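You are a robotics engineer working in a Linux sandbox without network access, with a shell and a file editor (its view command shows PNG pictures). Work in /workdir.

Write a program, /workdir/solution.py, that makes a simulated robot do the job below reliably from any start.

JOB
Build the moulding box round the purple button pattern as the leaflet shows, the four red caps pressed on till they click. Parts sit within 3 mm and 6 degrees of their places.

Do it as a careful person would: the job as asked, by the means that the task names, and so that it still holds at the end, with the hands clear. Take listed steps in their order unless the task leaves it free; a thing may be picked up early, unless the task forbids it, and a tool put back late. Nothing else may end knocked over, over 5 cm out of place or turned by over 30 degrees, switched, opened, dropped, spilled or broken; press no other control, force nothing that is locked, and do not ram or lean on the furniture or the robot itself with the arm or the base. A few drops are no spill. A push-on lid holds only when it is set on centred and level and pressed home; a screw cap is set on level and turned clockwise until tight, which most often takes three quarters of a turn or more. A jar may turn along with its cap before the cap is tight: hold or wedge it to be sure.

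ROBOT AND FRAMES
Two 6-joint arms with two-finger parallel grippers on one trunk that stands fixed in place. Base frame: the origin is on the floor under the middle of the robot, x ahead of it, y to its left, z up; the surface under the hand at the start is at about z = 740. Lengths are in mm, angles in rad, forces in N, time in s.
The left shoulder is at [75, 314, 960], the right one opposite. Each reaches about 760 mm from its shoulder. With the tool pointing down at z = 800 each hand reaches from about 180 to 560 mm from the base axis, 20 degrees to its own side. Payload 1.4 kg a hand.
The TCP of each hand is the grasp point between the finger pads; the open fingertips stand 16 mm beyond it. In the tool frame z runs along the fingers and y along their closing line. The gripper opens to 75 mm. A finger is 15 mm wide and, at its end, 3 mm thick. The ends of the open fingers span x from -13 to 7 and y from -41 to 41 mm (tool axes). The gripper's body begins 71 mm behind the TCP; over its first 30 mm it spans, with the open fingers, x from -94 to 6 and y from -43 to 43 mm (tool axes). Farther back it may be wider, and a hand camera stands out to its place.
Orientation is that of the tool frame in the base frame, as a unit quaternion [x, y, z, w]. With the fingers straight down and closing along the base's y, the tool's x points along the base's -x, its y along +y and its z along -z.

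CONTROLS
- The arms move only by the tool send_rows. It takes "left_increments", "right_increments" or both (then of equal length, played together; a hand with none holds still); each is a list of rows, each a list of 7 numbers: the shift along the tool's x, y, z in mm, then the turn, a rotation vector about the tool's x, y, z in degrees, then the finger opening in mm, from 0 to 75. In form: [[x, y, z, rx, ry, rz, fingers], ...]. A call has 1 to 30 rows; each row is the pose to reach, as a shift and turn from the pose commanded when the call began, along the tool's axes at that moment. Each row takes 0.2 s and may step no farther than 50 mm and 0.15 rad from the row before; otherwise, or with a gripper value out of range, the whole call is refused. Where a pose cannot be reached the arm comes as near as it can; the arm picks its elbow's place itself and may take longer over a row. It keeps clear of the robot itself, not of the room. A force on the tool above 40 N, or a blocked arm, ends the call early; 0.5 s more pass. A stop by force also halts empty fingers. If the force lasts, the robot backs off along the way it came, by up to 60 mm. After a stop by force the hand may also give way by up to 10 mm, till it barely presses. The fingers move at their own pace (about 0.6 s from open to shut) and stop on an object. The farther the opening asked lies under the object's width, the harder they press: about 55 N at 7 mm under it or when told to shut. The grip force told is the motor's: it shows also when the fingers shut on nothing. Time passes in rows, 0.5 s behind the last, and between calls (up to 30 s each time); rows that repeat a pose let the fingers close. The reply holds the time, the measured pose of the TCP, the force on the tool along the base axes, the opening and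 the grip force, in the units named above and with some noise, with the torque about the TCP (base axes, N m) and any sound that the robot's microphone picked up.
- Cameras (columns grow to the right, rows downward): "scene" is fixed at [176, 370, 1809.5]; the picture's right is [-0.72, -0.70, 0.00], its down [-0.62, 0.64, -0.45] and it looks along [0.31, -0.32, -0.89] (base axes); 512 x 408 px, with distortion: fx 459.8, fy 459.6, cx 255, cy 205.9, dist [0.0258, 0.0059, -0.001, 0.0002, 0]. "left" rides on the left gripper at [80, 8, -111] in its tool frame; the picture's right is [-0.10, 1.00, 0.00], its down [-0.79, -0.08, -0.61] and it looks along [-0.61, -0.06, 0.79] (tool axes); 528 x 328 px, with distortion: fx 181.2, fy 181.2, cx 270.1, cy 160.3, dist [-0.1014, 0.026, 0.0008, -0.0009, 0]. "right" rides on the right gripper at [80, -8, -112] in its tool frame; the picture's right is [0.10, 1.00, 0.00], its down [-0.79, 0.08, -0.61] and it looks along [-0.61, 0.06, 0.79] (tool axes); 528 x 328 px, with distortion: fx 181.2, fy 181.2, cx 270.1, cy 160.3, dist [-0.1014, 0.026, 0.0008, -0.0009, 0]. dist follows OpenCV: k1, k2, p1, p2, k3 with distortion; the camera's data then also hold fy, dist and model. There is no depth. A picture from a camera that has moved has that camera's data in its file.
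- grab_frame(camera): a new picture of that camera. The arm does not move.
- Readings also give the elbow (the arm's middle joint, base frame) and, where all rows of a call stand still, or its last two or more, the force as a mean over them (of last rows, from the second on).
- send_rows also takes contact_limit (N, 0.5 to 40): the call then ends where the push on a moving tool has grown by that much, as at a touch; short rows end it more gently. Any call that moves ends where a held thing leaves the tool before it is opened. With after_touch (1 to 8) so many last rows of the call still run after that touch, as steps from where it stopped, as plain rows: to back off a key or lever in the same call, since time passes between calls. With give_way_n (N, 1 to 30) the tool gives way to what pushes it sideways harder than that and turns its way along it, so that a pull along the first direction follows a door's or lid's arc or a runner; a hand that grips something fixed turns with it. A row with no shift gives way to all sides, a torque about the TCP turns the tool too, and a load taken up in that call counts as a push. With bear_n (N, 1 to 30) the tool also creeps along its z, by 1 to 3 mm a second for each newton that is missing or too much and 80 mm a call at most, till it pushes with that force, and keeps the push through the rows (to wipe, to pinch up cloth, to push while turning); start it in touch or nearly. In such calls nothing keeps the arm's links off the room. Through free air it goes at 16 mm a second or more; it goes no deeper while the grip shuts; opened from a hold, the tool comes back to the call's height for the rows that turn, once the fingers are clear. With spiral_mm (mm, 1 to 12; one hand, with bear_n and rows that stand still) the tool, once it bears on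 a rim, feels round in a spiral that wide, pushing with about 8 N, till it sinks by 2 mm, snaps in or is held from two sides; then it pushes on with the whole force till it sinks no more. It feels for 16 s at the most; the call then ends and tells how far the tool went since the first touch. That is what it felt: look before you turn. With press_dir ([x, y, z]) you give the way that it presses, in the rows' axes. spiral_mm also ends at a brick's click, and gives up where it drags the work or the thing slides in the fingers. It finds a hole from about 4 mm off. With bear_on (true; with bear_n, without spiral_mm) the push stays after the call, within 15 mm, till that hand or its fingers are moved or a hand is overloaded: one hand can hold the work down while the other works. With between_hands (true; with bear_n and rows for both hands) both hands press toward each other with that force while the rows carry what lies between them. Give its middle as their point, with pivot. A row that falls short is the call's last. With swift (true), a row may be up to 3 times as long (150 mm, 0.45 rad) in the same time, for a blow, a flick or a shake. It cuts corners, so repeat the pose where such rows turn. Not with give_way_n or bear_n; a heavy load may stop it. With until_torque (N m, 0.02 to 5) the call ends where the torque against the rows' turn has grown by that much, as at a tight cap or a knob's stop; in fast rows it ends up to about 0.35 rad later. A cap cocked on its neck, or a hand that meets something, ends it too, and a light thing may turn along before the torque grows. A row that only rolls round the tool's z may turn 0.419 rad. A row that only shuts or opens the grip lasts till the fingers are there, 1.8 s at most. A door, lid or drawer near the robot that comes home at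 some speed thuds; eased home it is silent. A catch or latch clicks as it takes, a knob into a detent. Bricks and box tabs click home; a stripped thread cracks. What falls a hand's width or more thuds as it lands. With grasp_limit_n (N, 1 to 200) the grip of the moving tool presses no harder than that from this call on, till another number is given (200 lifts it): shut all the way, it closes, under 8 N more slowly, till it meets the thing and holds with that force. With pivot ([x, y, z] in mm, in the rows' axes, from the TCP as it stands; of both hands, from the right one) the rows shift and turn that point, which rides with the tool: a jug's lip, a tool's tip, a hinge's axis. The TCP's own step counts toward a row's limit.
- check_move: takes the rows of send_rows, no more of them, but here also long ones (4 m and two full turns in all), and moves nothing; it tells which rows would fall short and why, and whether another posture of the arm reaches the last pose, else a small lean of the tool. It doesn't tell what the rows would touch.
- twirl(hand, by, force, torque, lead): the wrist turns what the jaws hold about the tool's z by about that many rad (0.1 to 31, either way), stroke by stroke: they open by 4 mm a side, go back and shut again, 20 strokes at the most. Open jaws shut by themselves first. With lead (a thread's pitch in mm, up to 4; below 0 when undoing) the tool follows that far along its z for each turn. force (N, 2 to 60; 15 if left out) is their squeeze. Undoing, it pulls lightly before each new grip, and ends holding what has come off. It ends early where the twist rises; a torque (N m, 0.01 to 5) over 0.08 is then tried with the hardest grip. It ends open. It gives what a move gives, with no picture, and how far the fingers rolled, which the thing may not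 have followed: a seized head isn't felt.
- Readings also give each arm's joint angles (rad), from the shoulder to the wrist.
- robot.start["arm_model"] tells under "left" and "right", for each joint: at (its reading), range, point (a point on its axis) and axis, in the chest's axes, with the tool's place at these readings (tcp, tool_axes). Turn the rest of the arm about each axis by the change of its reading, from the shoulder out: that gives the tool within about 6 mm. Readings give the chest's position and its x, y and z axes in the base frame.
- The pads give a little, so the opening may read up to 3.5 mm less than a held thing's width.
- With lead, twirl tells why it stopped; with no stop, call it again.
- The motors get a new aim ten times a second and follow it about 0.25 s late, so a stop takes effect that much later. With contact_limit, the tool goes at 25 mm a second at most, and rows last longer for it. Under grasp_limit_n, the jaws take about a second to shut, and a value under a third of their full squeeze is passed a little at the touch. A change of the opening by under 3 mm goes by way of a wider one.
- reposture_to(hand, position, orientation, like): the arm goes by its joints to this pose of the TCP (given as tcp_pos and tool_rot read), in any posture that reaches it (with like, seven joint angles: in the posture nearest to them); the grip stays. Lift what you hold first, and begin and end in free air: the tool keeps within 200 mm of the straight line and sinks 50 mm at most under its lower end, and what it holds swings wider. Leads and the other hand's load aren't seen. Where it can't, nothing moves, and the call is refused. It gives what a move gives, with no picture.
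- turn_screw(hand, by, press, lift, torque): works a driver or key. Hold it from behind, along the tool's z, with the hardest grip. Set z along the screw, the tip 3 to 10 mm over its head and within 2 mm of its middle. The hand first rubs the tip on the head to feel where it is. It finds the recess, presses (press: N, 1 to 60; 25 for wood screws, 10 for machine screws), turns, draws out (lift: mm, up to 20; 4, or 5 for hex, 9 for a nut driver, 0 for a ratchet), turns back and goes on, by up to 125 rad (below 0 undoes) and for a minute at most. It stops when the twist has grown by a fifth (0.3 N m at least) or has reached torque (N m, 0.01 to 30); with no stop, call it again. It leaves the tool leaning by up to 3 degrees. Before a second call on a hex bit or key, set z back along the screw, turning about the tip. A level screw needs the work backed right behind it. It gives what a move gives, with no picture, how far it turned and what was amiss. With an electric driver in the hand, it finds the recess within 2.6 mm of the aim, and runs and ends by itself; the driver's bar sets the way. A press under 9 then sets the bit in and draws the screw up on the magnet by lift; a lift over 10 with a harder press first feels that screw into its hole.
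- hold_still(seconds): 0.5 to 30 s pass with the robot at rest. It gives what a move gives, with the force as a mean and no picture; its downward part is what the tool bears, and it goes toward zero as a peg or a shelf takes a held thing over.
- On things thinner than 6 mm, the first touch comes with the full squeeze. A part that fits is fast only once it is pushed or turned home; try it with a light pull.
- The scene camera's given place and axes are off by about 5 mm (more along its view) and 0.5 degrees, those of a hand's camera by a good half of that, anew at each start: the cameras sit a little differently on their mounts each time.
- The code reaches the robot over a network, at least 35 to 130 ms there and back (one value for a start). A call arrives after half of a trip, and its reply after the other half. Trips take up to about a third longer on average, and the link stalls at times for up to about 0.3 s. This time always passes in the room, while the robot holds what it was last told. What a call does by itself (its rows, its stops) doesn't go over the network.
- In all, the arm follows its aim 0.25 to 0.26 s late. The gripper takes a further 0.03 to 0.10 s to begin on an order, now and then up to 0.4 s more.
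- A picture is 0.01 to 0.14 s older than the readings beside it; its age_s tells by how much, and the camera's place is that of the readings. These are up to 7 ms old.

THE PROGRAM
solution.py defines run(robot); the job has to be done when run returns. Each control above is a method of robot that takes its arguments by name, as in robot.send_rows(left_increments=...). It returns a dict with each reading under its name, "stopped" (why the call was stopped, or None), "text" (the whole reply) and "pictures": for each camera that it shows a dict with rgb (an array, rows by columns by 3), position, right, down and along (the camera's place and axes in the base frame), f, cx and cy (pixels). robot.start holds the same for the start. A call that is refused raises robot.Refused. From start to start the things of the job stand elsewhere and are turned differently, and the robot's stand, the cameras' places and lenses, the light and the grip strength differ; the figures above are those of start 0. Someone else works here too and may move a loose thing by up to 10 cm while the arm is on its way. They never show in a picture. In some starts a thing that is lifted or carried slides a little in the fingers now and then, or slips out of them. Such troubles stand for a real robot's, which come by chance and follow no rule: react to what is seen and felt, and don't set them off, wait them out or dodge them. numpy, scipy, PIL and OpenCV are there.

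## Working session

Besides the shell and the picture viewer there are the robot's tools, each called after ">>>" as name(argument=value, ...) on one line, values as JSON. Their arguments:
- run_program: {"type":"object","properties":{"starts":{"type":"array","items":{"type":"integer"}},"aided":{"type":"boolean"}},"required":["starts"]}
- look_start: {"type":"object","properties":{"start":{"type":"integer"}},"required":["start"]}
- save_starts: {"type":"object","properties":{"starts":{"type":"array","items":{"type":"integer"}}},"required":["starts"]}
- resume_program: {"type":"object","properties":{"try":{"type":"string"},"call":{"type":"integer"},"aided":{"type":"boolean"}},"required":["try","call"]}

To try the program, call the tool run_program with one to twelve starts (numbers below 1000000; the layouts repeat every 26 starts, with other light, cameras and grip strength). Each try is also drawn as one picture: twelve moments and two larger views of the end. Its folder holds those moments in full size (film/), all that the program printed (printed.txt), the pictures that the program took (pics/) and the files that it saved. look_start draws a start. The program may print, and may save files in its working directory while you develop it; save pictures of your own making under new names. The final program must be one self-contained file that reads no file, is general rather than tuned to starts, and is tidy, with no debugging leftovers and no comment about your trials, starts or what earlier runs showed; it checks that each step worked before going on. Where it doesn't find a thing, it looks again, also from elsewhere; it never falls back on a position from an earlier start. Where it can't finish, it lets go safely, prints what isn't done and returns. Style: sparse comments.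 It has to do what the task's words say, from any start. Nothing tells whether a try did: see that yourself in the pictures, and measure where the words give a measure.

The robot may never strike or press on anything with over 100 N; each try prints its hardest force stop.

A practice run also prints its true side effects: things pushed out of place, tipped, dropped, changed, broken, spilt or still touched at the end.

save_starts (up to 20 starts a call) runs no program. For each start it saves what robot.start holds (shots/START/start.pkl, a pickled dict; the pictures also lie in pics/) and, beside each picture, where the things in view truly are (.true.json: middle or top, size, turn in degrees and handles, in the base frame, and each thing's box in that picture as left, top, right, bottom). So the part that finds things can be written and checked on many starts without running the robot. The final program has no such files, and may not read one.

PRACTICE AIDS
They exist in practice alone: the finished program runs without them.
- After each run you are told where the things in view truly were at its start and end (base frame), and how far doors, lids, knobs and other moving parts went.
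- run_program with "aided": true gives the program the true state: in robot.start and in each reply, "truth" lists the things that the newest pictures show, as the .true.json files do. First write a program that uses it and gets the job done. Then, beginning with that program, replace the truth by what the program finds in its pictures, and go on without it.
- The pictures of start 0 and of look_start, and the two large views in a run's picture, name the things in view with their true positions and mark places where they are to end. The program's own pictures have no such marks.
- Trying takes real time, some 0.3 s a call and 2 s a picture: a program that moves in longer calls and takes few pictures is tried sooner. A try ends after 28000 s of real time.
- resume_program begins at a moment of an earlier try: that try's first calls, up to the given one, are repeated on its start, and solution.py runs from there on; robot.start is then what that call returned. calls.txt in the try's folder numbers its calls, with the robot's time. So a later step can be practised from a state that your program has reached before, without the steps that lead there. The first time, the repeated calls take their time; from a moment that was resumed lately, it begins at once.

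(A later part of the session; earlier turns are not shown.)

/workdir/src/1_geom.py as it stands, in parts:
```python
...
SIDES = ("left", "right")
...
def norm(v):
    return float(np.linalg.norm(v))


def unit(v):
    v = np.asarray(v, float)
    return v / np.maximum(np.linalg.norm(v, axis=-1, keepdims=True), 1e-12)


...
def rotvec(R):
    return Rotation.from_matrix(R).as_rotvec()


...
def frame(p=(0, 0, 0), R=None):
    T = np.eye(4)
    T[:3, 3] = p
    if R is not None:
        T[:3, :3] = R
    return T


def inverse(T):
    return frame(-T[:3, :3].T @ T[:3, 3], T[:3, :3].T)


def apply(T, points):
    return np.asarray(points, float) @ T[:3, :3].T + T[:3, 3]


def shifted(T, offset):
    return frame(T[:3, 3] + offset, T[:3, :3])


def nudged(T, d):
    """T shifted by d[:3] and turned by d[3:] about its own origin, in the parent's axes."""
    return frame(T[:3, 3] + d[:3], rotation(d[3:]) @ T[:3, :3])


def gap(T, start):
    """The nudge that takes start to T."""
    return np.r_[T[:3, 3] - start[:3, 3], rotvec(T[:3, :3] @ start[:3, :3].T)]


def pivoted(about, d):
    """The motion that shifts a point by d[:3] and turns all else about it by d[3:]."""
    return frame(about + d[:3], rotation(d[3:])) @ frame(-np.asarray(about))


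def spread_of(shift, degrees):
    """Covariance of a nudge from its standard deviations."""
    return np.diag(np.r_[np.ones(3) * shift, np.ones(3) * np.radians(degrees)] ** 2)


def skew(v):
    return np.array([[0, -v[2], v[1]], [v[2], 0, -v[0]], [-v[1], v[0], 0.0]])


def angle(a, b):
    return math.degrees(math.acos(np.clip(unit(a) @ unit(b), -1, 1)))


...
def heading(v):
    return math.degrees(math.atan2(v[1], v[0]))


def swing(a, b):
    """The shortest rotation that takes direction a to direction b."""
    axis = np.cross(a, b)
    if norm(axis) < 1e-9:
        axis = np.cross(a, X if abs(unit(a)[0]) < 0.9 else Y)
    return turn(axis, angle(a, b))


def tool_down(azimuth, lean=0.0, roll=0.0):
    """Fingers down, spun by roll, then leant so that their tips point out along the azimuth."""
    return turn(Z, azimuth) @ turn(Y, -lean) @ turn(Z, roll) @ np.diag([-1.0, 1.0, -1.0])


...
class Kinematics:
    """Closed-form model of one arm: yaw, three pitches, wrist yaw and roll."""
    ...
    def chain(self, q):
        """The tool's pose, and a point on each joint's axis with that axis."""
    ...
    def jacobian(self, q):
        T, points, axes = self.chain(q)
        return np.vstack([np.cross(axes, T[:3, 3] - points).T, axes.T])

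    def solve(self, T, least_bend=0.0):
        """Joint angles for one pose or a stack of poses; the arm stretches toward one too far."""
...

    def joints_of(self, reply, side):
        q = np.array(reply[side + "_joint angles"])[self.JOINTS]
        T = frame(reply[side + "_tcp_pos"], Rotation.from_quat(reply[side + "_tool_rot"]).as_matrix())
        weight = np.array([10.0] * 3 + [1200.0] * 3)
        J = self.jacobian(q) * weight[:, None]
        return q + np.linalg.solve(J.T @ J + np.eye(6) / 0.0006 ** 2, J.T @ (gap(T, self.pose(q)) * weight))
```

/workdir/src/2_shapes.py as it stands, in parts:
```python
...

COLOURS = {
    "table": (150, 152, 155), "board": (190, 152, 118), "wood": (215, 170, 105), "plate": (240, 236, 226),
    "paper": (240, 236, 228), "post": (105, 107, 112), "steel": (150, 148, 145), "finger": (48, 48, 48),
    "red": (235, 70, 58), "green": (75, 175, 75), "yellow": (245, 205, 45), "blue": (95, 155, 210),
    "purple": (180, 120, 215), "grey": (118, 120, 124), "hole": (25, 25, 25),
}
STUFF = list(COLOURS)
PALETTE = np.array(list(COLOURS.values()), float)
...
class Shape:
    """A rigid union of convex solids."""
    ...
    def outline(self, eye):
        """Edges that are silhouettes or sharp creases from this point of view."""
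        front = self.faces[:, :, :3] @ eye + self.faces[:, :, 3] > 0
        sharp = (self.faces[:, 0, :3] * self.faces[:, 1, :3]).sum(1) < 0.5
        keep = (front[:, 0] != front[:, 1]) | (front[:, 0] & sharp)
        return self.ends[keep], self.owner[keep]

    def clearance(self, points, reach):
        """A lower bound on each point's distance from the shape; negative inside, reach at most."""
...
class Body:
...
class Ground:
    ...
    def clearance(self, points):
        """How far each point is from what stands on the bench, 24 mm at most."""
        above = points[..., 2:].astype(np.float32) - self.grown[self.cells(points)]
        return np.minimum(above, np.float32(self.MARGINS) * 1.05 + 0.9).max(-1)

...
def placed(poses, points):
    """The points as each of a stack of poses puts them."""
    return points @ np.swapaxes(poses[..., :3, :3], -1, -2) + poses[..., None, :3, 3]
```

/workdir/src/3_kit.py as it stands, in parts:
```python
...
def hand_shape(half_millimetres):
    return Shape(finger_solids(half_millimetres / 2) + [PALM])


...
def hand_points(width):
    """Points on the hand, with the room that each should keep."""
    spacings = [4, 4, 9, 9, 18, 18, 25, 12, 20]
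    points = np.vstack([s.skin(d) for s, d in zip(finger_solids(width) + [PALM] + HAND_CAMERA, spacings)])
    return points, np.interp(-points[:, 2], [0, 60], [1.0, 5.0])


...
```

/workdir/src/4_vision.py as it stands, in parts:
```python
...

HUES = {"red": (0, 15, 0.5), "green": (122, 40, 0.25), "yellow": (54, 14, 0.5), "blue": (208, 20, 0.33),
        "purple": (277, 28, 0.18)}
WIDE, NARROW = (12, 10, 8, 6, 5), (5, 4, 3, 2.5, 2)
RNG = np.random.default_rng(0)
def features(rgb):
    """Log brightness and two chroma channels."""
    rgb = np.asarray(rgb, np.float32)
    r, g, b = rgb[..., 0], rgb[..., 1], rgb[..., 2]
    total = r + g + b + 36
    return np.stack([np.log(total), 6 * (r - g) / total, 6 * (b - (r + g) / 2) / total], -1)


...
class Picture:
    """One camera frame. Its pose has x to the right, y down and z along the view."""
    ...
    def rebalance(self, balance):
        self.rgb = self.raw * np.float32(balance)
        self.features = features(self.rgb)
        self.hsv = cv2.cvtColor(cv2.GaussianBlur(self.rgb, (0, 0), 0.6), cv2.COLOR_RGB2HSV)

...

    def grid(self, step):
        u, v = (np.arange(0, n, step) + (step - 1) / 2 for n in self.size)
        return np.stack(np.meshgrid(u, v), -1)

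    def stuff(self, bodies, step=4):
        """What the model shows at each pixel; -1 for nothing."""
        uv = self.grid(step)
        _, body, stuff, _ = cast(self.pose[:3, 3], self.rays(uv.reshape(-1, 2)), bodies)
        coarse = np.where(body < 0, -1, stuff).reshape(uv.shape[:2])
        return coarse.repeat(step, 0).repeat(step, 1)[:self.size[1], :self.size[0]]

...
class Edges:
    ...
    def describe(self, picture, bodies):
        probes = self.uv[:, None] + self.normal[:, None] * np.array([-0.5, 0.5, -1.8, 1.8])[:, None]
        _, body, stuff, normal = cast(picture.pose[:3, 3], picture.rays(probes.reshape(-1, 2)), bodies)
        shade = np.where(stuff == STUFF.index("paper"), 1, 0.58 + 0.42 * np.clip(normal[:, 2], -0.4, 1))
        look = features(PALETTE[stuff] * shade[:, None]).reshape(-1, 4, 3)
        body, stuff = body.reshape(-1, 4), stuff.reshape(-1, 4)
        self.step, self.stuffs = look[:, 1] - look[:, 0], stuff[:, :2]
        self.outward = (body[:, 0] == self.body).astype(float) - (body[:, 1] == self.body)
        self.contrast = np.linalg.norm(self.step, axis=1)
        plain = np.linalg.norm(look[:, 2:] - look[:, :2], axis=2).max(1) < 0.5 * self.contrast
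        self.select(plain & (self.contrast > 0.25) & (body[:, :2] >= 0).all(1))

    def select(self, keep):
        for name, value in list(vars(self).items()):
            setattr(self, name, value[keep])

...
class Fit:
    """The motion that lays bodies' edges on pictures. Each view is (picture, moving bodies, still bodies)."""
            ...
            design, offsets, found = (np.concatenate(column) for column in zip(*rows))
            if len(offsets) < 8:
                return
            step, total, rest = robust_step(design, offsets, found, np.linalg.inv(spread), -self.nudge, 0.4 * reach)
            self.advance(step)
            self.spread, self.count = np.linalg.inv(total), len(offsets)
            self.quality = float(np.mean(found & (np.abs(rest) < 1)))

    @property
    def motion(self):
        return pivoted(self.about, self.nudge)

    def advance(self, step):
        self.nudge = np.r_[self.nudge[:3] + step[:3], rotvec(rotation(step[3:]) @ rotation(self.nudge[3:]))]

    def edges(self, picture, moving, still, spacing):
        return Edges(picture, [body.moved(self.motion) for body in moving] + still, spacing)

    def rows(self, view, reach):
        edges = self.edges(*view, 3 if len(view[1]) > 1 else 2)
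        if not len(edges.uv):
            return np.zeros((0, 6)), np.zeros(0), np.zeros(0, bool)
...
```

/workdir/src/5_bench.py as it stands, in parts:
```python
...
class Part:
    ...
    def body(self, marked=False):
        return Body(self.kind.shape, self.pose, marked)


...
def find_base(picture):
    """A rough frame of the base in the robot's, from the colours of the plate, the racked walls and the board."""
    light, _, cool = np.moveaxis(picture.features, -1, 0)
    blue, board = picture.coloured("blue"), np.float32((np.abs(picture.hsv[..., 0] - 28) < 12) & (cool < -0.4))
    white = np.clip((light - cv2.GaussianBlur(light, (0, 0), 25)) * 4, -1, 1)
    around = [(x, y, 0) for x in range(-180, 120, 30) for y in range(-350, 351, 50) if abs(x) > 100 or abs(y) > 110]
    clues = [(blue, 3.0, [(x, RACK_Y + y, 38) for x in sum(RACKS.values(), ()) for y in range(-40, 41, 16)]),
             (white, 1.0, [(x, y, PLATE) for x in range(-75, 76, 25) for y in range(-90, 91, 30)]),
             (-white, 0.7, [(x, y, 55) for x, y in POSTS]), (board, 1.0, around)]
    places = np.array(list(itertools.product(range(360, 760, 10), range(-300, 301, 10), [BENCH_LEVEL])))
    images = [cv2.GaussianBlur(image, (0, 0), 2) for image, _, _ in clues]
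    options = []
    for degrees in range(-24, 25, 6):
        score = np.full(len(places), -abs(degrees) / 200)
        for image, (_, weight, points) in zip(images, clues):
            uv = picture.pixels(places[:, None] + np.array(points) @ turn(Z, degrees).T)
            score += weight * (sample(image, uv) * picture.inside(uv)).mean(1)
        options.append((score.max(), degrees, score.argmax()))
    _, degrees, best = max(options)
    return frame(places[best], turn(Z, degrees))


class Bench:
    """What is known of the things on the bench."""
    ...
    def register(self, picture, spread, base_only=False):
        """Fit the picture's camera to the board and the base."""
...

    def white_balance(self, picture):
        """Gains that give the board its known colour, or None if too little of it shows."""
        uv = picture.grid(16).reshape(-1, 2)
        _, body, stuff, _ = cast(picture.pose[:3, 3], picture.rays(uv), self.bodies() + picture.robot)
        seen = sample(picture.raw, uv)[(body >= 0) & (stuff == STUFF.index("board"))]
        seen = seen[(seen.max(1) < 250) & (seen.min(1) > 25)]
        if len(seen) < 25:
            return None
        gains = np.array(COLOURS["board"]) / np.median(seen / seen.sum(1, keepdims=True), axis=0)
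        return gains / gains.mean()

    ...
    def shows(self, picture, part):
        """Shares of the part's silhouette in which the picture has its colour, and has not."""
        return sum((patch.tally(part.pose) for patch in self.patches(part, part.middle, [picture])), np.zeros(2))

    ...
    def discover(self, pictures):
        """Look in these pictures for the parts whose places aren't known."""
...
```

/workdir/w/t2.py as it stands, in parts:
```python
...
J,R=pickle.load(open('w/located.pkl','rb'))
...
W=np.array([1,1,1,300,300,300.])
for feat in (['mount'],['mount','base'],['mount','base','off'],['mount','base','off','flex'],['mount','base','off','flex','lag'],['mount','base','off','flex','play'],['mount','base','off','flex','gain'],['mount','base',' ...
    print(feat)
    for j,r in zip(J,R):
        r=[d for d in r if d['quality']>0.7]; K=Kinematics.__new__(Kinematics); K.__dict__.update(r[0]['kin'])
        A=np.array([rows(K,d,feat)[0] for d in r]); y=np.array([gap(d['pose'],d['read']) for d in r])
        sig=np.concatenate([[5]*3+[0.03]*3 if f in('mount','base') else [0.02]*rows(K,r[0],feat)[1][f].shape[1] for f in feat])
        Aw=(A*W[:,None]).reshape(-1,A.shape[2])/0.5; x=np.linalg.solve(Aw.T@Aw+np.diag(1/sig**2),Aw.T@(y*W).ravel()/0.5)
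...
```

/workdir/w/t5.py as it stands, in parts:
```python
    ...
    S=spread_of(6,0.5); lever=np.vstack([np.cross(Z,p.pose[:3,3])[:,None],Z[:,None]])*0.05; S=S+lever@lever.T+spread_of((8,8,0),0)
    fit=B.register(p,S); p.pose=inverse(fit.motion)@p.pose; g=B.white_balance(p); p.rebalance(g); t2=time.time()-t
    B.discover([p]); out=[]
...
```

View /workdir/w/a.png

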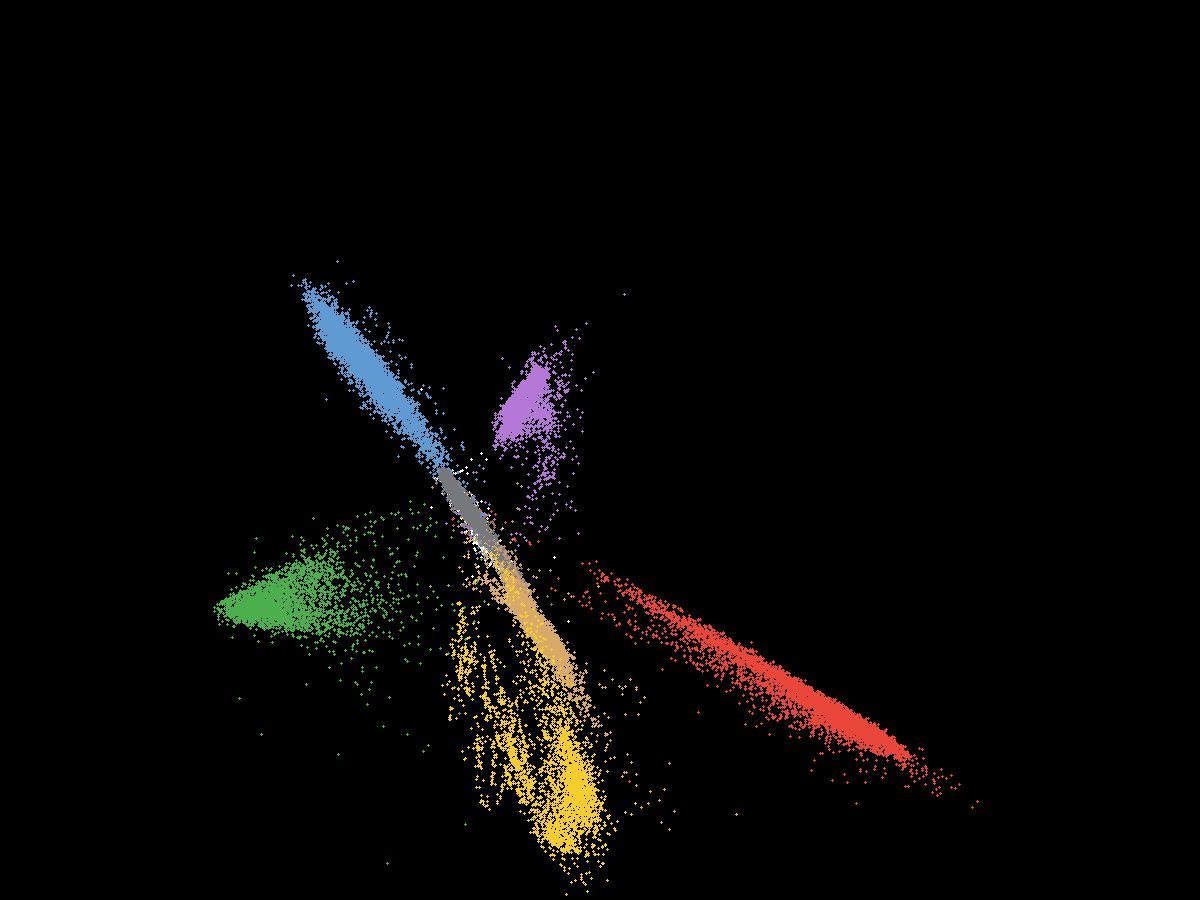

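```bash
cd /workdir && python3 - <<'E'
import re
s=open('src/2_shapes.py').read()
a=s.index('COLOURS = {'); b=s.index('STUFF = ')
s=s[:a]+'''COLOURS = {
    "table": (158, 155, 149), "board": (170, 143, 115), "wood": (205, 165, 108), "plate": (235, 224, 206),
    "paper": (240, 229, 210), "post": (102, 101, 99), "steel": (145, 139, 130), "finger": (48, 46, 44),
    "red": (230, 72, 58), "green": (82, 160, 75), "yellow": (240, 200, 55), "blue": (95, 142, 188),
    "purple": (168, 124, 196), "grey": (120, 121, 121), "hole": (25, 25, 25),
}
'''+s[b:]
open('src/2_shapes.py','w').write(s)
s=open('src/4_vision.py').read()
a=s.index('HUES = {'); b=s.index('WIDE, NARROW')
s=s[:a]+'''CHROMA_TESTS = {
    "red": lambda warm, tint: (tint > 0.5) & (warm > 1.1),
    "green": lambda warm, tint: (tint < -0.45) & (warm < 0.75),
    "yellow": lambda warm, tint: (warm - 3 * tint > 1.6) & (warm > 0.75) & (tint < 0.05),
    "blue": lambda warm, tint: (warm < -0.12) & (tint < 0.25) & (tint > -0.4),
    "purple": lambda warm, tint: (tint > 0.3) & (warm < 0.5),
    "grey": lambda warm, tint: (np.abs(warm - 0.06) < 0.25) & (np.abs(tint) < 0.2),
    "board": lambda warm, tint: (np.abs(warm - 0.7) < 0.3) & (np.abs(tint) < 0.2),
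}
'''+s[b:]
a=s.index('        self.hsv = '); b=s.index('    def grid(')
s=s[:a]+'''        chroma = cv2.GaussianBlur(self.features, (0, 0), 0.6)[..., 1:]
        self.warm, self.tint = chroma @ np.float32([0.53, -0.85]), chroma @ np.float32([0.85, 0.53])

    def coloured(self, colour):
        """1 where the picture has that colour, else 0."""
        return np.float32(CHROMA_TESTS[colour](self.warm, self.tint))

'''+s[b:]
open('src/4_vision.py','w').write(s)
s=open('src/5_bench.py').read()
s=s.replace('''    light, _, cool = np.moveaxis(picture.features, -1, 0)
    blue, board = picture.coloured("blue"), np.float32((np.abs(picture.hsv[..., 0] - 28) < 12) & (cool < -0.4))
''','''    light, board = picture.features[..., 0], picture.coloured("board")
    blue = np.clip((np.median(picture.warm) - picture.warm - 0.25) * 3, 0, 1)
''')
open('src/5_bench.py','w').write(s)
E
python3 w/t5.py $(seq 0 12) > w/o1 & python3 w/t5.py $(seq 13 25) > w/o2; wait; cat w/o1 w/o2 | cut -d' ' -f1- | sed 's/\[[-0-9. ]*\] \[[0-9. ]*\] [0-9. ]*//'
```

```text
0 [  5. -10.] 0 q0.86 ['cap?', 'bridge e59 t0/0']
1 [5. 0.] 0 q0.88 ['cap e8 t90/0', 'bridge e846 t0/5', 'pin?']
2 [5. 0.] 0 q0.72 ['cone?', 'bridge e224 t0/3']
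3 [-5. 10.] 0 q0.83 ['bridge e625 t180/0']
4 [-15. -10.] 0 q0.66 ['cone e10 t0/0', 'bridge e7 t90/0']
5 [-5.  0.] 0 q0.88 ['cap?', 'cap?', 'cap?', 'bridge e202 t0/0']
6 [-15.   0.] 0 q0.91 ['bridge e693 t3/4']
7 [  5. -10.] 0 q0.88 ['cone e4 t90/65', 'bridge e918 t0/5']
8 [5. 0.] 0 q0.85 ['bridge e324 t0/3']
9 [5. 0.] 0 q0.77 ['pattern?', 'cap?', 'bridge e344 t0/3']
10 [-5.  0.] 0 q0.94 ['cap?', 'bridge e431 t180/0', 'pin e92 t82/0']
11 [ 15. -10.] 0 q0.87 ['cap e11 t90/0']
12 [-5. 20.] 0 q0.92 ['bridge e662 t0/3']
13 [-15. -20.] 0 q0.55 ['pattern?', 'cone e440 t90/0', 'cap e8 t90/0', 'cap?', 'bridge e137 t0/0', 'pin?']
14 [-5. 10.] 0 q0.82 ['cone?', 'cap e2 t28/39', 'bridge e644 t106/3', 'pin e42 t95/0']
15 [ 5. 10.] 0 q0.88 ['bridge e308 t0/0', 'pin?']
16 [ -5. -10.] 0 q0.88 ['bridge e882 t0/0']
17 [-5.  0.] 0 q0.80 ['cap?', 'cap?', 'bridge e161 t180/0', 'pin e47 t82/0']
18 [-15.  10.] 0 q0.87 ['cone?', 'bridge e760 t0/4']
19 [  5. -20.] 0 q0.89 ['cone?', 'bridge e571 t0/3', 'pin e49 t82/0']
20 [  5. -10.] 0 q0.88 ['pin e13 t0/0']
21 [-5.  0.] 0 q0.86 ['bridge e659 t0/4', 'pin e47 t92/0']
22 [-5.  0.] 0 q0.89 ['bridge e619 t175/0']
23 [  5. -10.] 0 q0.89 ['cap e11 t90/0', 'bridge e585 t14/0']
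24 [5. 0.] 0 q0.86 ['cone?', 'bridge e700 t73/4']
25 [ -5. -20.] 0 q0.90 ['cone?', 'cap e1 t14/0', 'pin e83 t82/0']
```

```bash
cd /workdir && python3 - <<'E'
s=open('w/t2.py').read()
a=s.index("for feat in ("); b=s.index(":\n    print(feat)")
s=s[:a]+"for feat in (['mount','base','off','flex','lag'],)"+s[b:]
s=s.replace("[0.02]*rows","[0.04]*rows")
exec(s)
d=R[0][0]; K=Kinematics.__new__(Kinematics); K.__dict__.update(d['kin'])
for d in R[0][:4]:
    T,P,A=K.chain(d['q']); coms=[(P[1]+P[2])/2,(P[2]+P[3])/2,(P[3]+P[4])/2,P[4]+60*T[:3,2]]; m=[1.2,0.9,0.4,0.8]
    print(np.array([sum(mm*9.81e-3*np.cross(c-P[j],-Z)@A[j] for k,(c,mm) in enumerate(zip(coms,m)) if k>=min(j-1,3)) for j in range(6)]))
E
```

```text
['mount', 'base', 'off', 'flex', 'lag']
   005_start0 l [0.26 0.37 0.31 0.04 0.05 0.04] [  0   0   0  -6  -4 -18   3   2  -2   0 -23   0   0   3   3   7  -1  31   6   7  35   3   0  -3  -2   0  -1  -2  -1]
   005_start0 r [0.77 0.52 0.91 0.12 0.13 0.07] [  4   1  -6   1  -1   7  12   2 -10  -1 -19   1   2 -12  47  73  25  13  14 -69  83  -1   0  -3  -2  -1   0  -2  -1]
   005_start3 l [0.35 0.43 0.35 0.06 0.06 0.07] [ -1   2  -3   2  -3  -1   4   0  -1  -1  -5   2  -3  -7  -2  18 -12  -3   5   9  31   4   0  -3  -2   0  -1  -3  -1]
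   005_start3 r [0.23 0.3  0.32 0.04 0.06 0.05] [  3   1   3  -1   2  28   6  -4  -1  -2  -9  -2  -3  -1   4  22 -16  52   5   2  33   1   0  -3  -2  -1  -1  -2  -1]
   005_start11 l [0.29 0.4  0.49 0.11 0.1  0.06] [  0   3  -2   1  -1   0  16  -3  -5   2 -17   1  -1  -3   1  67   3  -8   6   2  43   0   0  -4  -2   0  -1  -3  -1]
   005_start11 r [0.31 0.32 0.27 0.05 0.06 0.06] [  3   5  -3  -6   1  21  -4  -2   1  -2  -6   0   1  -2  -2 -17   1  52   5   3  33   5   0  -3  -1  -1  -1  -2  -1]
[0.   8.91 4.11 0.04 0.01 0.  ]
[ 0.    6.76  4.32  0.73 -0.    0.  ]
[ 0.    6.52  4.04  0.12 -0.   -0.  ]
[0.   8.41 4.62 0.58 0.   0.  ]
```

```bash
cd /workdir && python3 - <<'E'
s=open('src/1_geom.py').read()
a=s.index('    def joints_of(')
s=s[:a]+'''    def loads(self, q):
        """Rough torques (N m) of the arm's own weight on its joints."""
        T, points, axes = self.chain(q)
        centres = np.vstack([(points[1:4] + points[2:5]) / 2, points[4] + 60 * T[:3, 2]])
        levers = (np.cross(centres - points[:, None], -Z) * axes[:, None]).sum(-1)
        return (levers * (np.arange(4) >= np.minimum(np.arange(6) - 1, 3)[:, None])) @ [0.012, 0.009, 0.004, 0.008]

    def refine(self, q, T):
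        """Joint angles that agree both with rounded readings and with the pose read."""
        weight = np.array([10.0] * 3 + [1200.0] * 3)
        J = self.jacobian(q) * weight[:, None]
        return q + np.linalg.solve(J.T @ J + np.eye(6) / 0.0006 ** 2, J.T @ (gap(T, self.pose(q)) * weight))

    def joints_of(self, reply, side):
        T = frame(reply[side + "_tcp_pos"], Rotation.from_quat(reply[side + "_tool_rot"]).as_matrix())
        return self.refine(np.array(reply[side + "_joint angles"])[self.JOINTS], T)
'''
s=s.replace('''def skew(v):''','''def twice(R):
    return np.kron(np.eye(2), R)


def skew(v):''')
open('src/1_geom.py','w').write(s)
s=open('src/4_vision.py').read()
s=s.replace('''        self.select(plain & (self.contrast > 0.25) & (body[:, :2] >= 0).all(1))''','''        on_hand = (stuff[:, :2] == STUFF.index("finger")).all(1)
        self.select(plain & (self.contrast > 0.25) & (body[:, :2] >= 0).all(1) & ~on_hand)''')
s=s.replace('''        self.step, self.stuffs = look[:, 1] - look[:, 0], stuff[:, :2]
        self.outward = (body[:, 0] == self.body).astype(float) - (body[:, 1] == self.body)
''','''        self.step = look[:, 1] - look[:, 0]
''')
open('src/4_vision.py','w').write(s)
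E
cat > src/6_arm.py <<'E'


# ---------------------------------------------------------------- the arms

FLEX = np.array([0, 1.1, 1.1, 7, 7, 7]) / 1000
GIVE = 1 / np.array([80, 80, 80, 10, 10, 10]) + FLEX
LINK = Shape([box((-50, 50), (-55, 55), (-45, 300), "finger", marked=False)])
WRIST = Shape([box((-110, 10), (-50, 50), (-290, -170), "finger", marked=False)] + HAND_CAMERA)


class Calibration:
    """Kalman filter for where an arm's camera truly is at given joint readings."""

    def __init__(self, kin, stand, lens):
        self.kin, self.stand, self.lens = kin, stand, lens
        self.offset, self.sag, self.local = np.zeros(6), FLEX.copy(), np.zeros(6)
        self.play = np.array([-3, -2, -0.5, -1, -2, -1]) / 1000
        self.drift = spread_of(0.5, 0.1).diagonal()
        joints = np.r_[[10, 15, 20, 45, 25, 40], FLEX * 300, [0.8] * 6] / 1000
        self.spread = np.diag(np.r_[spread_of(10, 0.8).diagonal(), spread_of(3, 0.3).diagonal(), joints ** 2, self.drift])
        self.seen_at = np.zeros(6)

    def memory(self, q):
        return math.exp(-norm(q - self.seen_at) ** 2 / 0.3 ** 2)

    def angles(self, q, way):
        return q + self.offset + self.sag * self.kin.loads(q) + self.play * way

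    def camera(self, q, way):
        return nudged(self.stand @ self.kin.pose(self.angles(q, way)) @ self.lens, self.local * self.memory(q))

    def expect(self, q, way):
        """The camera's pose with its covariance, as the prior for a new picture."""
        keep = self.memory(q)
        self.local, self.seen_at = self.local * keep, q
        self.spread[-6:] *= keep
        self.spread[:, -6:] *= keep
        self.spread[-6:, -6:] += np.diag(self.drift) * (1.04 - keep ** 2)
        pose = self.camera(q, way)
        T, points, axes = self.kin.chain(self.angles(q, way))
        T, points, axes = self.stand @ T, apply(self.stand, points), axes @ self.stand[:3, :3].T
        J = np.vstack([np.cross(axes, pose[:3, 3] - points).T, axes.T])
        rigid = [np.block([[np.eye(3), skew(at - pose[:3, 3])], [np.zeros((3, 3)), np.eye(3)]])
                 for at in (points[0], T[:3, 3])]
        self.design = np.hstack([rigid[0], rigid[1] @ twice(T[:3, :3]), J, J * self.kin.loads(q), J * way, np.eye(6)])
        return pose, self.design @ self.spread @ self.design.T

    def update(self, nudge, spread):
        prior = self.design @ self.spread @ self.design.T
        gain = np.linalg.solve(prior, self.design @ self.spread).T
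        self.spread -= gain @ (prior - spread) @ gain.T
        stand, lens, offset, sag, play, local = (gain @ nudge).reshape(6, 6)
        self.stand = pivoted(apply(self.stand, self.kin.base), stand) @ self.stand
        self.lens = pivoted(np.zeros(3), lens) @ self.lens
        self.offset, self.sag = self.offset + offset, self.sag + sag
        self.play, self.local = self.play + play, self.local + local


class Arm:
    """One arm, moved joint by joint with its friction allowed for. Poses are true ones, in the base's frame."""

    def __init__(self, robot, side):
        self.robot, self.side, self.reply = robot, side, robot.start
        self.kin = Kinematics(robot.start["arm_model"][side], robot.start["chest position"])
        self.q = self.kin.joints_of(robot.start, side)
        self.command, self.way = self.q.copy(), np.zeros(6)
        self.lags = np.array([[-6, -31, -20, -23, -15, -16], [5, 26, 18, 21, 14, 15]]) / 1000
        self.width = 75.0
        self.read_mount = inverse(self.kin.pose(self.q)) @ Picture(robot.start["pictures"][side]).read
        self.mount, self.mount_spread = self.read_mount.copy(), spread_of(3, 0.3)
        self.calibration = Calibration(self.kin, np.eye(4), self.read_mount.copy())
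        self.balance = np.ones(3)
        self.held = self.grasp = None

    @property
    def opening(self):
        return self.reply[self.side + "_width"]

    def tool(self, q=None):
        return self.calibration.camera(self.q if q is None else q, self.way) @ inverse(self.mount)

    def rough_joints(self, poses, least_bend=0.0):
        c = self.calibration
        sag = c.sag * [0, 7.5, 4.2, 0.4, 0, 0]
        return self.kin.solve(inverse(c.stand) @ poses @ self.mount @ inverse(c.lens), least_bend) - c.offset - sag

    def joints(self, pose):
        """The readings at which the tool has this pose, or comes nearest to it."""
        q = self.rough_joints(pose, 0.2)
        for _ in range(2):
            model = self.calibration.stand @ self.kin.pose(q + self.rough_offset()) @ self.calibration.lens
            error = gap(self.tool(q), model @ inverse(self.mount))
            q = self.rough_joints(nudged(pose, -error), 0.2)
        return np.clip(q, self.kin.low + 0.05, self.kin.high - 0.05)

    def rough_offset(self):
        return self.calibration.offset + self.calibration.sag * [0, 7.5, 4.2, 0.4, 0, 0]

    def bodies(self, links=False):
        """The hand as its own camera sees it, or the whole arm."""
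        tool = self.tool()
        bodies = [Body(hand_shape(round(2 * self.opening)), tool)]
        if self.held:
            bodies.append(Body(self.held.kind.shape, tool @ self.grasp))
        if links:
            joints = apply(self.calibration.stand, self.kin.chain(self.q)[1])
            bodies += [Body(LINK, frame(a, swing(Z, b - a))) for a, b in zip(joints[1:3], joints[2:4])]
            bodies.append(Body(WRIST, tool))
        return bodies

    def points(self, width=None):
        points = hand_points(round(max(self.opening, self.width) if width is None else width))[0]
        return np.vstack([points, apply(self.grasp, self.held.kind.points)]) if self.held else points

    def lag(self, way):
        return self.lags.mean(0) + way * (self.lags[1] - self.lags[0]) / 2

    def take(self, reply):
        self.reply, self.q = reply, self.kin.joints_of(reply, self.side)

    def send(self, commands, width=None):
        """Play joint commands as rows. False if the robot cut them short."""
        self.width = self.width if width is None else float(np.clip(width, 0, 75))
        rows = []
        for a, b in zip([self.command, *commands], commands):
            step = gap(self.kin.pose(b), self.kin.pose(a))
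            count = max(math.ceil(max(norm(step[:3]) / 44, norm(step[3:]) / 0.13)), 1)
            rows += list(np.linspace(a, b, count + 1)[1:])
        for first in range(0, len(rows), 30):
            start = inverse(self.kin.pose(self.command))
            steps = [start @ self.kin.pose(q) for q in rows[first:first + 30]]
            increments = [[*T[:3, 3].tolist(), *np.degrees(rotvec(T[:3, :3])).tolist(), self.width] for T in steps]
            self.take(self.robot.send_rows(**{self.side + "_increments": increments}))
            self.command = rows[first:first + 30][-1]
            if self.reply["stopped"] or "out of reach" in self.reply["text"]:
                self.command = self.q + self.lag(0)
                return False
        return True

    def follow(self, path, width=None, hold=1):
        """Move along joint angles, each command leading by the friction of the way that its joint goes."""
        at, way, run, commands = self.q.copy(), np.zeros(6), np.zeros(6), []
        for q in path:
            step = q - at
            moving = (np.abs(step) > 0.003) | (step * way > 0)
            run = np.where(step * way > 0, run, 0) + np.abs(step) * moving
            at, way = np.where(moving, q, at), np.where(moving, np.sign(step), way)
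            commands.append(at + self.lag(way))
        done = self.send(commands + commands[-1:] * hold, width)
        self.way = np.where(way != 0, way, self.way)
        if done:
            self.learn(way * (run > 0.015), 0.5)
        return done

    def learn(self, way, gain):
        for j in np.flatnonzero(way):
            row = int(way[j] > 0)
            self.lags[row, j] += gain * np.clip(self.command[j] - self.q[j] - self.lags[row, j], -0.012, 0.012)

    def column(self, pose, rise):
        """Joint angles from a pose straight up, in growing steps."""
        count = math.ceil(math.sqrt(rise / 1.6))
        return [self.joints(shifted(pose, rise * (k / count) ** 1.6 * Z)) for k in range(1, count + 1)]

    def travel(self, goal, ground, width=None):
        """Go straight up, across at a height that clears everything, and straight down."""
        ends, points = (self.tool(), goal), self.points()
        if width is not None:
            points = np.vstack([points, self.points(width)])
        floors = [apply(T, points)[:, 2].min() for T in ends]
        sweep = np.linalg.norm(apply(ends[0], points) - apply(ends[1], points), axis=1).max()
        options = []
        for level in np.arange(min(floors), max(*floors, 220) + 13, 12):
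            rises = [max(level - floor, 0) for floor in floors]
            a, b = (self.joints(shifted(T, rise * Z)) for T, rise in zip(ends, rises))
            across = np.linspace(a, b, 2 + int(sweep / 20))
            room = ground.clearance(placed(np.array([self.tool(q) for q in across]), points)).min()
            options.append((-room + level / 100, rises, a, b))
            if room >= min(4 + sweep / 4, 22):
                options = options[-1:]
                break
        _, rises, a, b = min(options, key=lambda option: option[0])
        count = math.ceil(max(sweep / 32, np.abs(b - a).max() / 0.08, 1))
        across = [a + (b - a) * (1 - math.cos(math.pi * k / count)) / 2 for k in range(1, count + 1)]
        down = self.column(goal, rises[1])[::-1][1:] + [self.joints(goal)]
        return self.follow(self.column(ends[0], rises[0]) + across + down, width)

    def shoot(self):
        picture = Picture(self.robot.grab_frame(camera=self.side)["pictures"][self.side], self.balance)
        self.q = self.kin.refine(self.q, picture.read @ inverse(self.read_mount))
        return picture

    def fit_fingers(self, picture, bodies):
        """Refine where the camera sits on the hand from the fingers' outline."""
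        tool = self.tool()
        R, doubtful = twice(tool[:3, :3]), self.mount_spread[0, 0] > 1
        fingers, picture.robot = Body(picture.robot[0].shape, tool, True), []
        fit = Fit([(picture, [fingers], bodies)], tool[:3, 3], R @ self.mount_spread @ R.T, (4, 3, 2),
                  (NARROW,) * int(doubtful))
        if fit.quality > 0.6 and fit.count > 40:
            self.mount, self.mount_spread = inverse(fit.motion @ tool) @ picture.pose, R.T @ fit.spread @ R
        picture.robot = self.bodies()
E
python3 - <<'E'
s=open('/workdir/src/6_arm.py').read()
s=s.replace('''        sag = c.sag * [0, 7.5, 4.2, 0.4, 0, 0]
        return self.kin.solve(inverse(c.stand) @ poses @ self.mount @ inverse(c.lens), least_bend) - c.offset - sag
''','''        return self.kin.solve(inverse(c.stand) @ poses @ self.mount @ inverse(c.lens), least_bend) - c.usual
''').replace('''            model = self.calibration.stand @ self.kin.pose(q + self.rough_offset()) @ self.calibration.lens
            error = gap(self.tool(q), model @ inverse(self.mount))
''','''            error = gap(self.tool(q), c.stand @ self.kin.pose(q + c.usual) @ c.lens @ inverse(self.mount))
''').replace("        q = self.rough_joints(pose, 0.2)\n","        q, c = self.rough_joints(pose, 0.2), self.calibration\n").replace('''    def rough_offset(self):
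        return self.calibration.offset + self.calibration.sag * [0, 7.5, 4.2, 0.4, 0, 0]

''','').replace('''    def memory(self, q):''','''    @property
    def usual(self):
        """The joints' errors under a usual load."""
        return self.offset + self.sag * [0, 7.5, 4.2, 0.4, 0, 0]

    def memory(self, q):''')
open('/workdir/src/6_arm.py','w').write(s)
E
cat > src/7_cell.py <<'E'


# ---------------------------------------------------------------- looking round

class Trouble(Exception):
    pass


class Cell:
    """The robot at its bench."""

    SURVEY = {"left": [(-20, 40), (30, 245), (-150, 130), (-120, 310)],
              "right": [(-20, -40), (70, -290), (-150, -120), (-130, -330)]}

    def __init__(self, robot):
        self.robot, self.bench = robot, Bench()
        self.arms = [Arm(robot, side) for side in SIDES]
        self.scene_pose, self.scene_balance = None, np.ones(3)

    def other(self, arm):
        return self.arms[arm is self.arms[0]]

    def home(self, arm):
        """A posture beside the bench, out of the other arm's and the scene camera's way."""
        sign = 1 if arm.side == "left" else -1
        return arm.kin.solve(frame((215, sign * 520, 975), tool_down(sign * 35)))

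    def park(self, arm):
        if norm(arm.q - self.home(arm)) > 0.15:
            arm.travel(arm.tool(self.home(arm)), self.bench.ground())

    def move(self, arm, pose, width=None):
        self.park(self.other(arm))
        return arm.travel(pose, self.bench.ground(), width)

    def overview(self):
        """A picture from the scene camera, fitted to the bench."""
        picture = Picture(self.robot.grab_frame(camera="scene")["pictures"]["scene"], self.scene_balance)
        if self.scene_pose is not None:
            picture.pose = self.scene_pose
            picture.robot = [body for arm in self.arms for body in arm.bodies(True)]
        return picture

    def orient(self):
        """Find the base in the scene camera's picture, else in the hands'."""
        for arm in self.arms:
            arm.follow(np.linspace(arm.q, self.home(arm), 14)[1:])
        scene = self.overview()
        for picture in itertools.chain([scene], map(self.glance, self.arms)):
            picture.pose = inverse(find_base(picture)) @ picture.read
            swivel = np.r_[np.cross(Z, picture.pose[:3, 3]), Z] * 0.05
            spread = spread_of((10, 10, 6), 0.5 if picture is scene else 4) + np.outer(swivel, swivel)
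            fit = self.bench.register(picture, spread)
            if fit.quality > 0.45:
                picture.pose = inverse(fit.motion) @ picture.pose
                break
        else:
            raise Trouble("the base was not found")
        stand = picture.pose @ inverse(picture.read)
        for arm in self.arms:
            arm.calibration.stand = stand.copy()
        self.scene_pose = scene.pose = stand @ scene.read
        self.scene_balance = self.bench.white_balance(scene, self.scene_balance)

    def glance(self, arm):
        """A hand camera's picture of the bench from high up, before anything is known."""
        sign = 1 if arm.side == "left" else -1
        arm.follow(np.linspace(arm.q, arm.kin.solve(frame((400, sign * 190, 1030), tool_down(-sign * 15, 30))), 16)[1:])
        return arm.shoot()

    def look(self, arm, base_only=False):
        """A picture from the hand, fitted to the bench; it also improves the arm's calibration."""
        picture = arm.shoot()
        picture.pose, spread = arm.calibration.expect(arm.q, arm.way)
        picture.robot = arm.bodies()
        fit = self.bench.register(picture, spread, base_only)
        picture.fitted = fit.quality > 0.55 and fit.count > 30
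        if picture.fitted:
            arm.calibration.update(gap(inverse(fit.motion) @ picture.pose, picture.pose), fit.spread)
            picture.pose, picture.robot = arm.calibration.camera(arm.q, arm.way), arm.bodies()
            arm.balance = self.bench.white_balance(picture, arm.balance)
            picture.rebalance(arm.balance)
        picture.fit = fit
        return picture

    def vantage(self, arm, target, distance, *skip):
        """A pose from which the hand's camera sees the target past the fingers."""
        ground, shoulder = self.bench.ground(), apply(arm.calibration.stand, arm.kin.base)
        choices = np.array(list(itertools.product(range(-60, 61, 20), range(-10, 51, 10), (1, 1.25, 1.6))))
        sight = unit([-0.33, 0, 0.94])
        poses = np.array([frame(target, tool_down(heading(target - shoulder) + off, lean))
                          @ frame(-arm.mount[:3, 3] - sight * distance * far) for off, lean, far in choices])
        slack = arm.kin.slack(arm.rough_joints(poses))
        points = placed(poses, arm.points())
        room = ground.clearance(points).min(1)
        cost = np.abs(choices - [0, 10, 1]) @ [0.01, 0.02, 2] + np.maximum(0.3 - slack, 0) * 10 + (24 - room) / 4
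        cost += 100 * ((slack < 0.12) | (room < 12) | (apply(inverse(arm.calibration.stand), points)[..., 0].min(1) < 120))
        eyes = (poses @ arm.mount)[:, :3, 3]
        line = target + (eyes - target)[:, None] * np.linspace(0.05, 0.6, 40)[:, None]
        cost += 5 * (self.bench.ground(*skip).clearance(line).min(1) < 2)
        return poses[cost.argmin()] if cost.min() < 100 else None

    def survey(self):
        """Calibrate both arms and find the loose parts."""
        pictures = []
        for arm in self.arms:
            for target, width in zip(self.SURVEY[arm.side], (75, 40, 8, 24)):
                pose = self.vantage(arm, np.array([*target, 10.0]), 300)
                if pose is not None:
                    self.move(arm, pose, width)
                    picture = self.look(arm)
                    if picture.fitted:
                        arm.fit_fingers(picture, self.bench.bodies())
                        pictures.append(picture)
        self.park(self.arms[1])
        self.bench.discover(pictures + [self.overview()])
        return pictures
E
python3 - <<'E'
s=open('/workdir/src/5_bench.py').read()
s=s.replace('''    def white_balance(self, picture):
        """Gains that give the board its known colour, or None if too little of it shows."""''','''    def white_balance(self, picture, before):
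        """Gains that give the board its known colour, if enough of it shows."""''').replace('''        if len(seen) < 25:
            return None''','''        if len(seen) < 25:
            return before''')
open('/workdir/src/5_bench.py','w').write(s)
E
cat > src/x_log.py <<'E'


import pickle, time, traceback
np.set_printoptions(precision=2, suppress=True, linewidth=220)
class Tap:
    """Development only: records every call."""
    def __init__(self, robot):
        self.inner, self.start, self.Refused, self.log, self.calls = robot, robot.start, robot.Refused, [('start', {}, robot.start)], 0
        self.file = open('trace.txt', 'w'); self.t = 0; self.truth = robot.start.get('truth')
    def __getattr__(self, name):
        if name.startswith('__'): raise AttributeError(name)
        def call(**kw):
            r = getattr(self.inner, name)(**kw); self.log.append((name, kw, r)); self.calls += 1
            self.t = r.get('time_s', self.t)
            if name == 'grab_frame': self.truth = r.get('truth')
            extra = [l for l in r['text'].split('\n') if not l.startswith(('left', 'right', 'time_s', 'chest', 'truth')) and name != 'grab_frame']
            if extra: note('TEXT', ' | '.join(extra)[:400])
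            return r
        return call
    def __reduce__(self): return (str, ('tap',))
TAP = None
def note(*a):
    print(f'[{TAP.calls} {TAP.t:.0f}s]', *[f'{x:.2f}' if isinstance(x, float) else x for x in a], file=TAP.file, flush=True)
def logged(f):
    def run(robot):
        global TAP
        TAP = Tap(robot)
        try: f(TAP)
        except BaseException:
            note(traceback.format_exc()); print(traceback.format_exc()[-600:])
        finally:
            pickle.dump(TAP.log, open('log.pkl', 'wb')); print('cpu', round(time.process_time()), 'calls', TAP.calls)
    return run
E
cat > w/e1.py <<'E'


_look = Cell.look
def look(self, arm, base_only=False):
    p = _look(self, arm, base_only); note('look', arm.side, 'q', p.fit.quality, p.fit.count, p.fit.nudge * [1, 1, 1, 57, 57, 57]); return p
Cell.look = look
@logged
def run(robot):
    cell = Cell(robot); cell.orient(); note('stand', inverse(cell.arms[0].calibration.stand)[:3, 3])
    cell.survey()
    for arm in cell.arms: note('mount', gap(arm.mount, arm.read_mount) * [1, 1, 1, 57, 57, 57], 'lags', arm.lags.ravel() * 1000)
    for p in cell.bench.parts[:9]: note(p.kind.name, None if p.pose is None else (p.middle, round(angle(p.pose[:3, 2], Z))))
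    arm = cell.arms[1]; out = []
    for target, lean in (((-60, -60, 130), 15), ((40, -60, 130), 42)):
        T = frame(target, tool_down(25, lean)); cell.move(arm, T, 10); q0 = arm.joints(T)
        for variant in range(4):
            for k in range(6):
                q = q0 + RNG.uniform(-0.004, 0.004, 6)
                run_up = np.array([8, 14, 10, -18, 12, 12]) / 1000 * (1, 1, 1.8, 1.8)[variant]
                way = np.sign(run_up); shares = [(0.5, 0.2, 0, 0, 0), (0, 0, 0, 0), (0.6, 0.3, 0.1, 0, 0, 0), (0.8, 0.6, 0.4, 0.2, 0, 0, 0)][variant]
                arm.send([q - run_up + arm.lag(-way)] * 3 + [q - run_up * s + arm.lag(way) for s in shares])
                note('land', variant, (arm.q - q) * 1000); arm.learn(way, 0.8)
            q = arm.q.copy(); arm.send([q + arm.lag(0)] * 2); note('centre', (arm.q - q) * 1000)
E
cat > w/build.sh <<'E'
cat src/[1-9]_*.py src/x_log.py $1 > solution.py; python3 -m py_compile solution.py && wc -l solution.py
E
sed -i 's/g=B.white_balance(p)/g=B.white_balance(p,np.ones(3))/' w/t5.py; sh w/build.sh w/e1.py
```

```text
1354 solution.py
```

>>> run_program(starts=[1,7])

```text
start 1: the program ran to its end; ended at 208 s after 81 calls; force stops 0; side effects: none; picture: runs/008_start1/film.png
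truly, at the start (base frame, mm): purple button pattern middle [439.0, 219.0, 758.0], turned -3.0 degrees; green locating cone middle [487.0, -52.0, 759.0], turned -178.0 degrees; notched mould wall middle [645.0, 325.0, 773.0], turned -90.0 degrees; short mould wall middle [525.0, 325.0, 773.0], turned -90.0 degrees; green locating cone middle [460.0, -266.0, 759.0], turned 65.0 degrees; notched mould wall middle [705.0, 325.0, 773.0], turned -90.0 degrees; short mould wall middle [585.0, 325.0, 773.0], turned -90.0 degrees; grey sprue bridge middle [660.0, -293.0, 756.0], turned -115.0 degrees; yellow sprue pin middle [473.0, 115.0, 784.0], turned -47.0 degrees; red post cap middle [423.0, -137.0, 756.0], turned -174.0 degrees; red post cap middle [554.0, -78.0, 756.0], turned 75.0 degrees; red post cap middle [614.0, -186.0, 756.0], turned -90.0 degrees; red post cap middle [511.0, -279.0, 756.0], turned 93.0 degrees; slotted mould base middle [615.0, 80.0, 786.0], turned -90.0 degrees
truly, at the end (base frame, mm): purple button pattern middle [439.0, 219.0, 758.0], turned -3.0 degrees; notched mould wall middle [645.0, 325.0, 773.0], turned -90.0 degrees; short mould wall middle [525.0, 325.0, 773.0], turned -90.0 degrees; green locating cone middle [460.0, -266.0, 759.0], turned 65.0 degrees; notched mould wall middle [705.0, 325.0, 773.0], turned -90.0 degrees; short mould wall middle [585.0, 325.0, 773.0], turned -90.0 degrees; grey sprue bridge middle [660.0, -293.0, 756.0], turned -115.0 degrees; yellow sprue pin middle [473.0, 115.0, 784.0], turned -47.0 degrees; red post cap middle [423.0, -137.0, 756.0], turned -174.0 degrees; red post cap middle [554.0, -78.0, 756.0], turned 75.0 degrees; red post cap middle [614.0, -186.0, 756.0], turned -90.0 degrees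; red post cap middle [511.0, -279.0, 756.0], turned 93.0 degrees; slotted mould base middle [615.0, 80.0, 786.0], turned -90.0 degrees; mould work board middle [680.0, 80.0, 757.0], turned -90.0 degrees; mould leaflet middle [844.0, 80.0, 882.0], turned -90.0 degrees
solution.py:560: RuntimeWarning: overflow encountered in multiply
  radial = 1 + r2 * (k1 + r2 * (k2 + r2 * k3))
solution.py:561: RuntimeWarning: overflow encountered in multiply
  return np.stack([x * radial + 2 * p1 * x * y + p2 * (r2 + 2 * x * x),
solution.py:562: RuntimeWarning: overflow encountered in multiply
  y * radial + 2 * p2 * x * y + p1 * (r2 + 2 * y * y)], -1)
solution.py:559: RuntimeWarning: overflow encountered in multiply
  r2 = x * x + y * y
solution.py:560: RuntimeWarning: invalid value encountered in multiply
  radial = 1 + r2 * (k1 + r2 * (k2 + r2 * k3))
  s = (x.conj() * x).real
cpu 22 calls 81

start 7: the program ran to its end; ended at 200 s after 80 calls; force stops 0; side effects: none; picture: runs/008_start7/film.png
truly, at the start (base frame, mm): purple button pattern middle [343.0, 101.0, 758.0], turned 135.0 degrees; green locating cone middle [385.0, -136.0, 759.0], turned 179.0 degrees; notched mould wall middle [545.0, 275.0, 773.0], turned -90.0 degrees; short mould wall middle [425.0, 275.0, 773.0], turned -90.0 degrees; green locating cone middle [305.0, 174.0, 751.0], turned 130.0 degrees; notched mould wall middle [605.0, 275.0, 773.0], turned -90.0 degrees; short mould wall middle [485.0, 275.0, 773.0], turned -90.0 degrees; grey sprue bridge middle [597.0, -339.0, 756.0], turned -122.0 degrees; yellow sprue pin middle [659.0, -253.0, 784.0], turned -160.0 degrees; red post cap middle [385.0, -214.0, 756.0], turned 165.0 degrees; red post cap middle [526.0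, -122.0, 756.0], turned -142.0 degrees; red post cap middle [463.0, -349.0, 752.0], turned -161.0 degrees; red post cap middle [303.0, -104.0, 752.0], turned -44.0 degrees; slotted mould base middle [515.0, 30.0, 786.0], turned -90.0 degrees; mould work board middle [580.0, 30.0, 757.0], turned -90.0 degrees
truly, at the end (base frame, mm): purple button pattern middle [343.0, 101.0, 758.0], turned 135.0 degrees; notched mould wall middle [545.0, 275.0, 773.0], turned -90.0 degrees; short mould wall middle [425.0, 275.0, 773.0], turned -90.0 degrees; green locating cone middle [305.0, 174.0, 751.0], turned 130.0 degrees; notched mould wall middle [605.0, 275.0, 773.0], turned -90.0 degrees; short mould wall middle [485.0, 275.0, 773.0], turned -90.0 degrees; grey sprue bridge middle [597.0, -339.0, 756.0], turned -122.0 degrees; yellow sprue pin middle [659.0, -253.0, 784.0], turned -160.0 degrees; red post cap middle [385.0, -214.0, 756.0], turned 165.0 degrees; red post cap middle [526.0, -122.0, 756.0], turned -142.0 degrees; red post cap middle [463.0, -349.0, 752.0], turned -161.0 degrees; slotted mould base middle [515.0, 30.0, 786.0], turned -90.0 degrees; mould work board middle [580.0, 30.0, 757.0], turned -90.0 degrees; mould leaflet middle [744.0, 30.0, 882.0], turned -90.0 degrees
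cpu 22 calls 80
```

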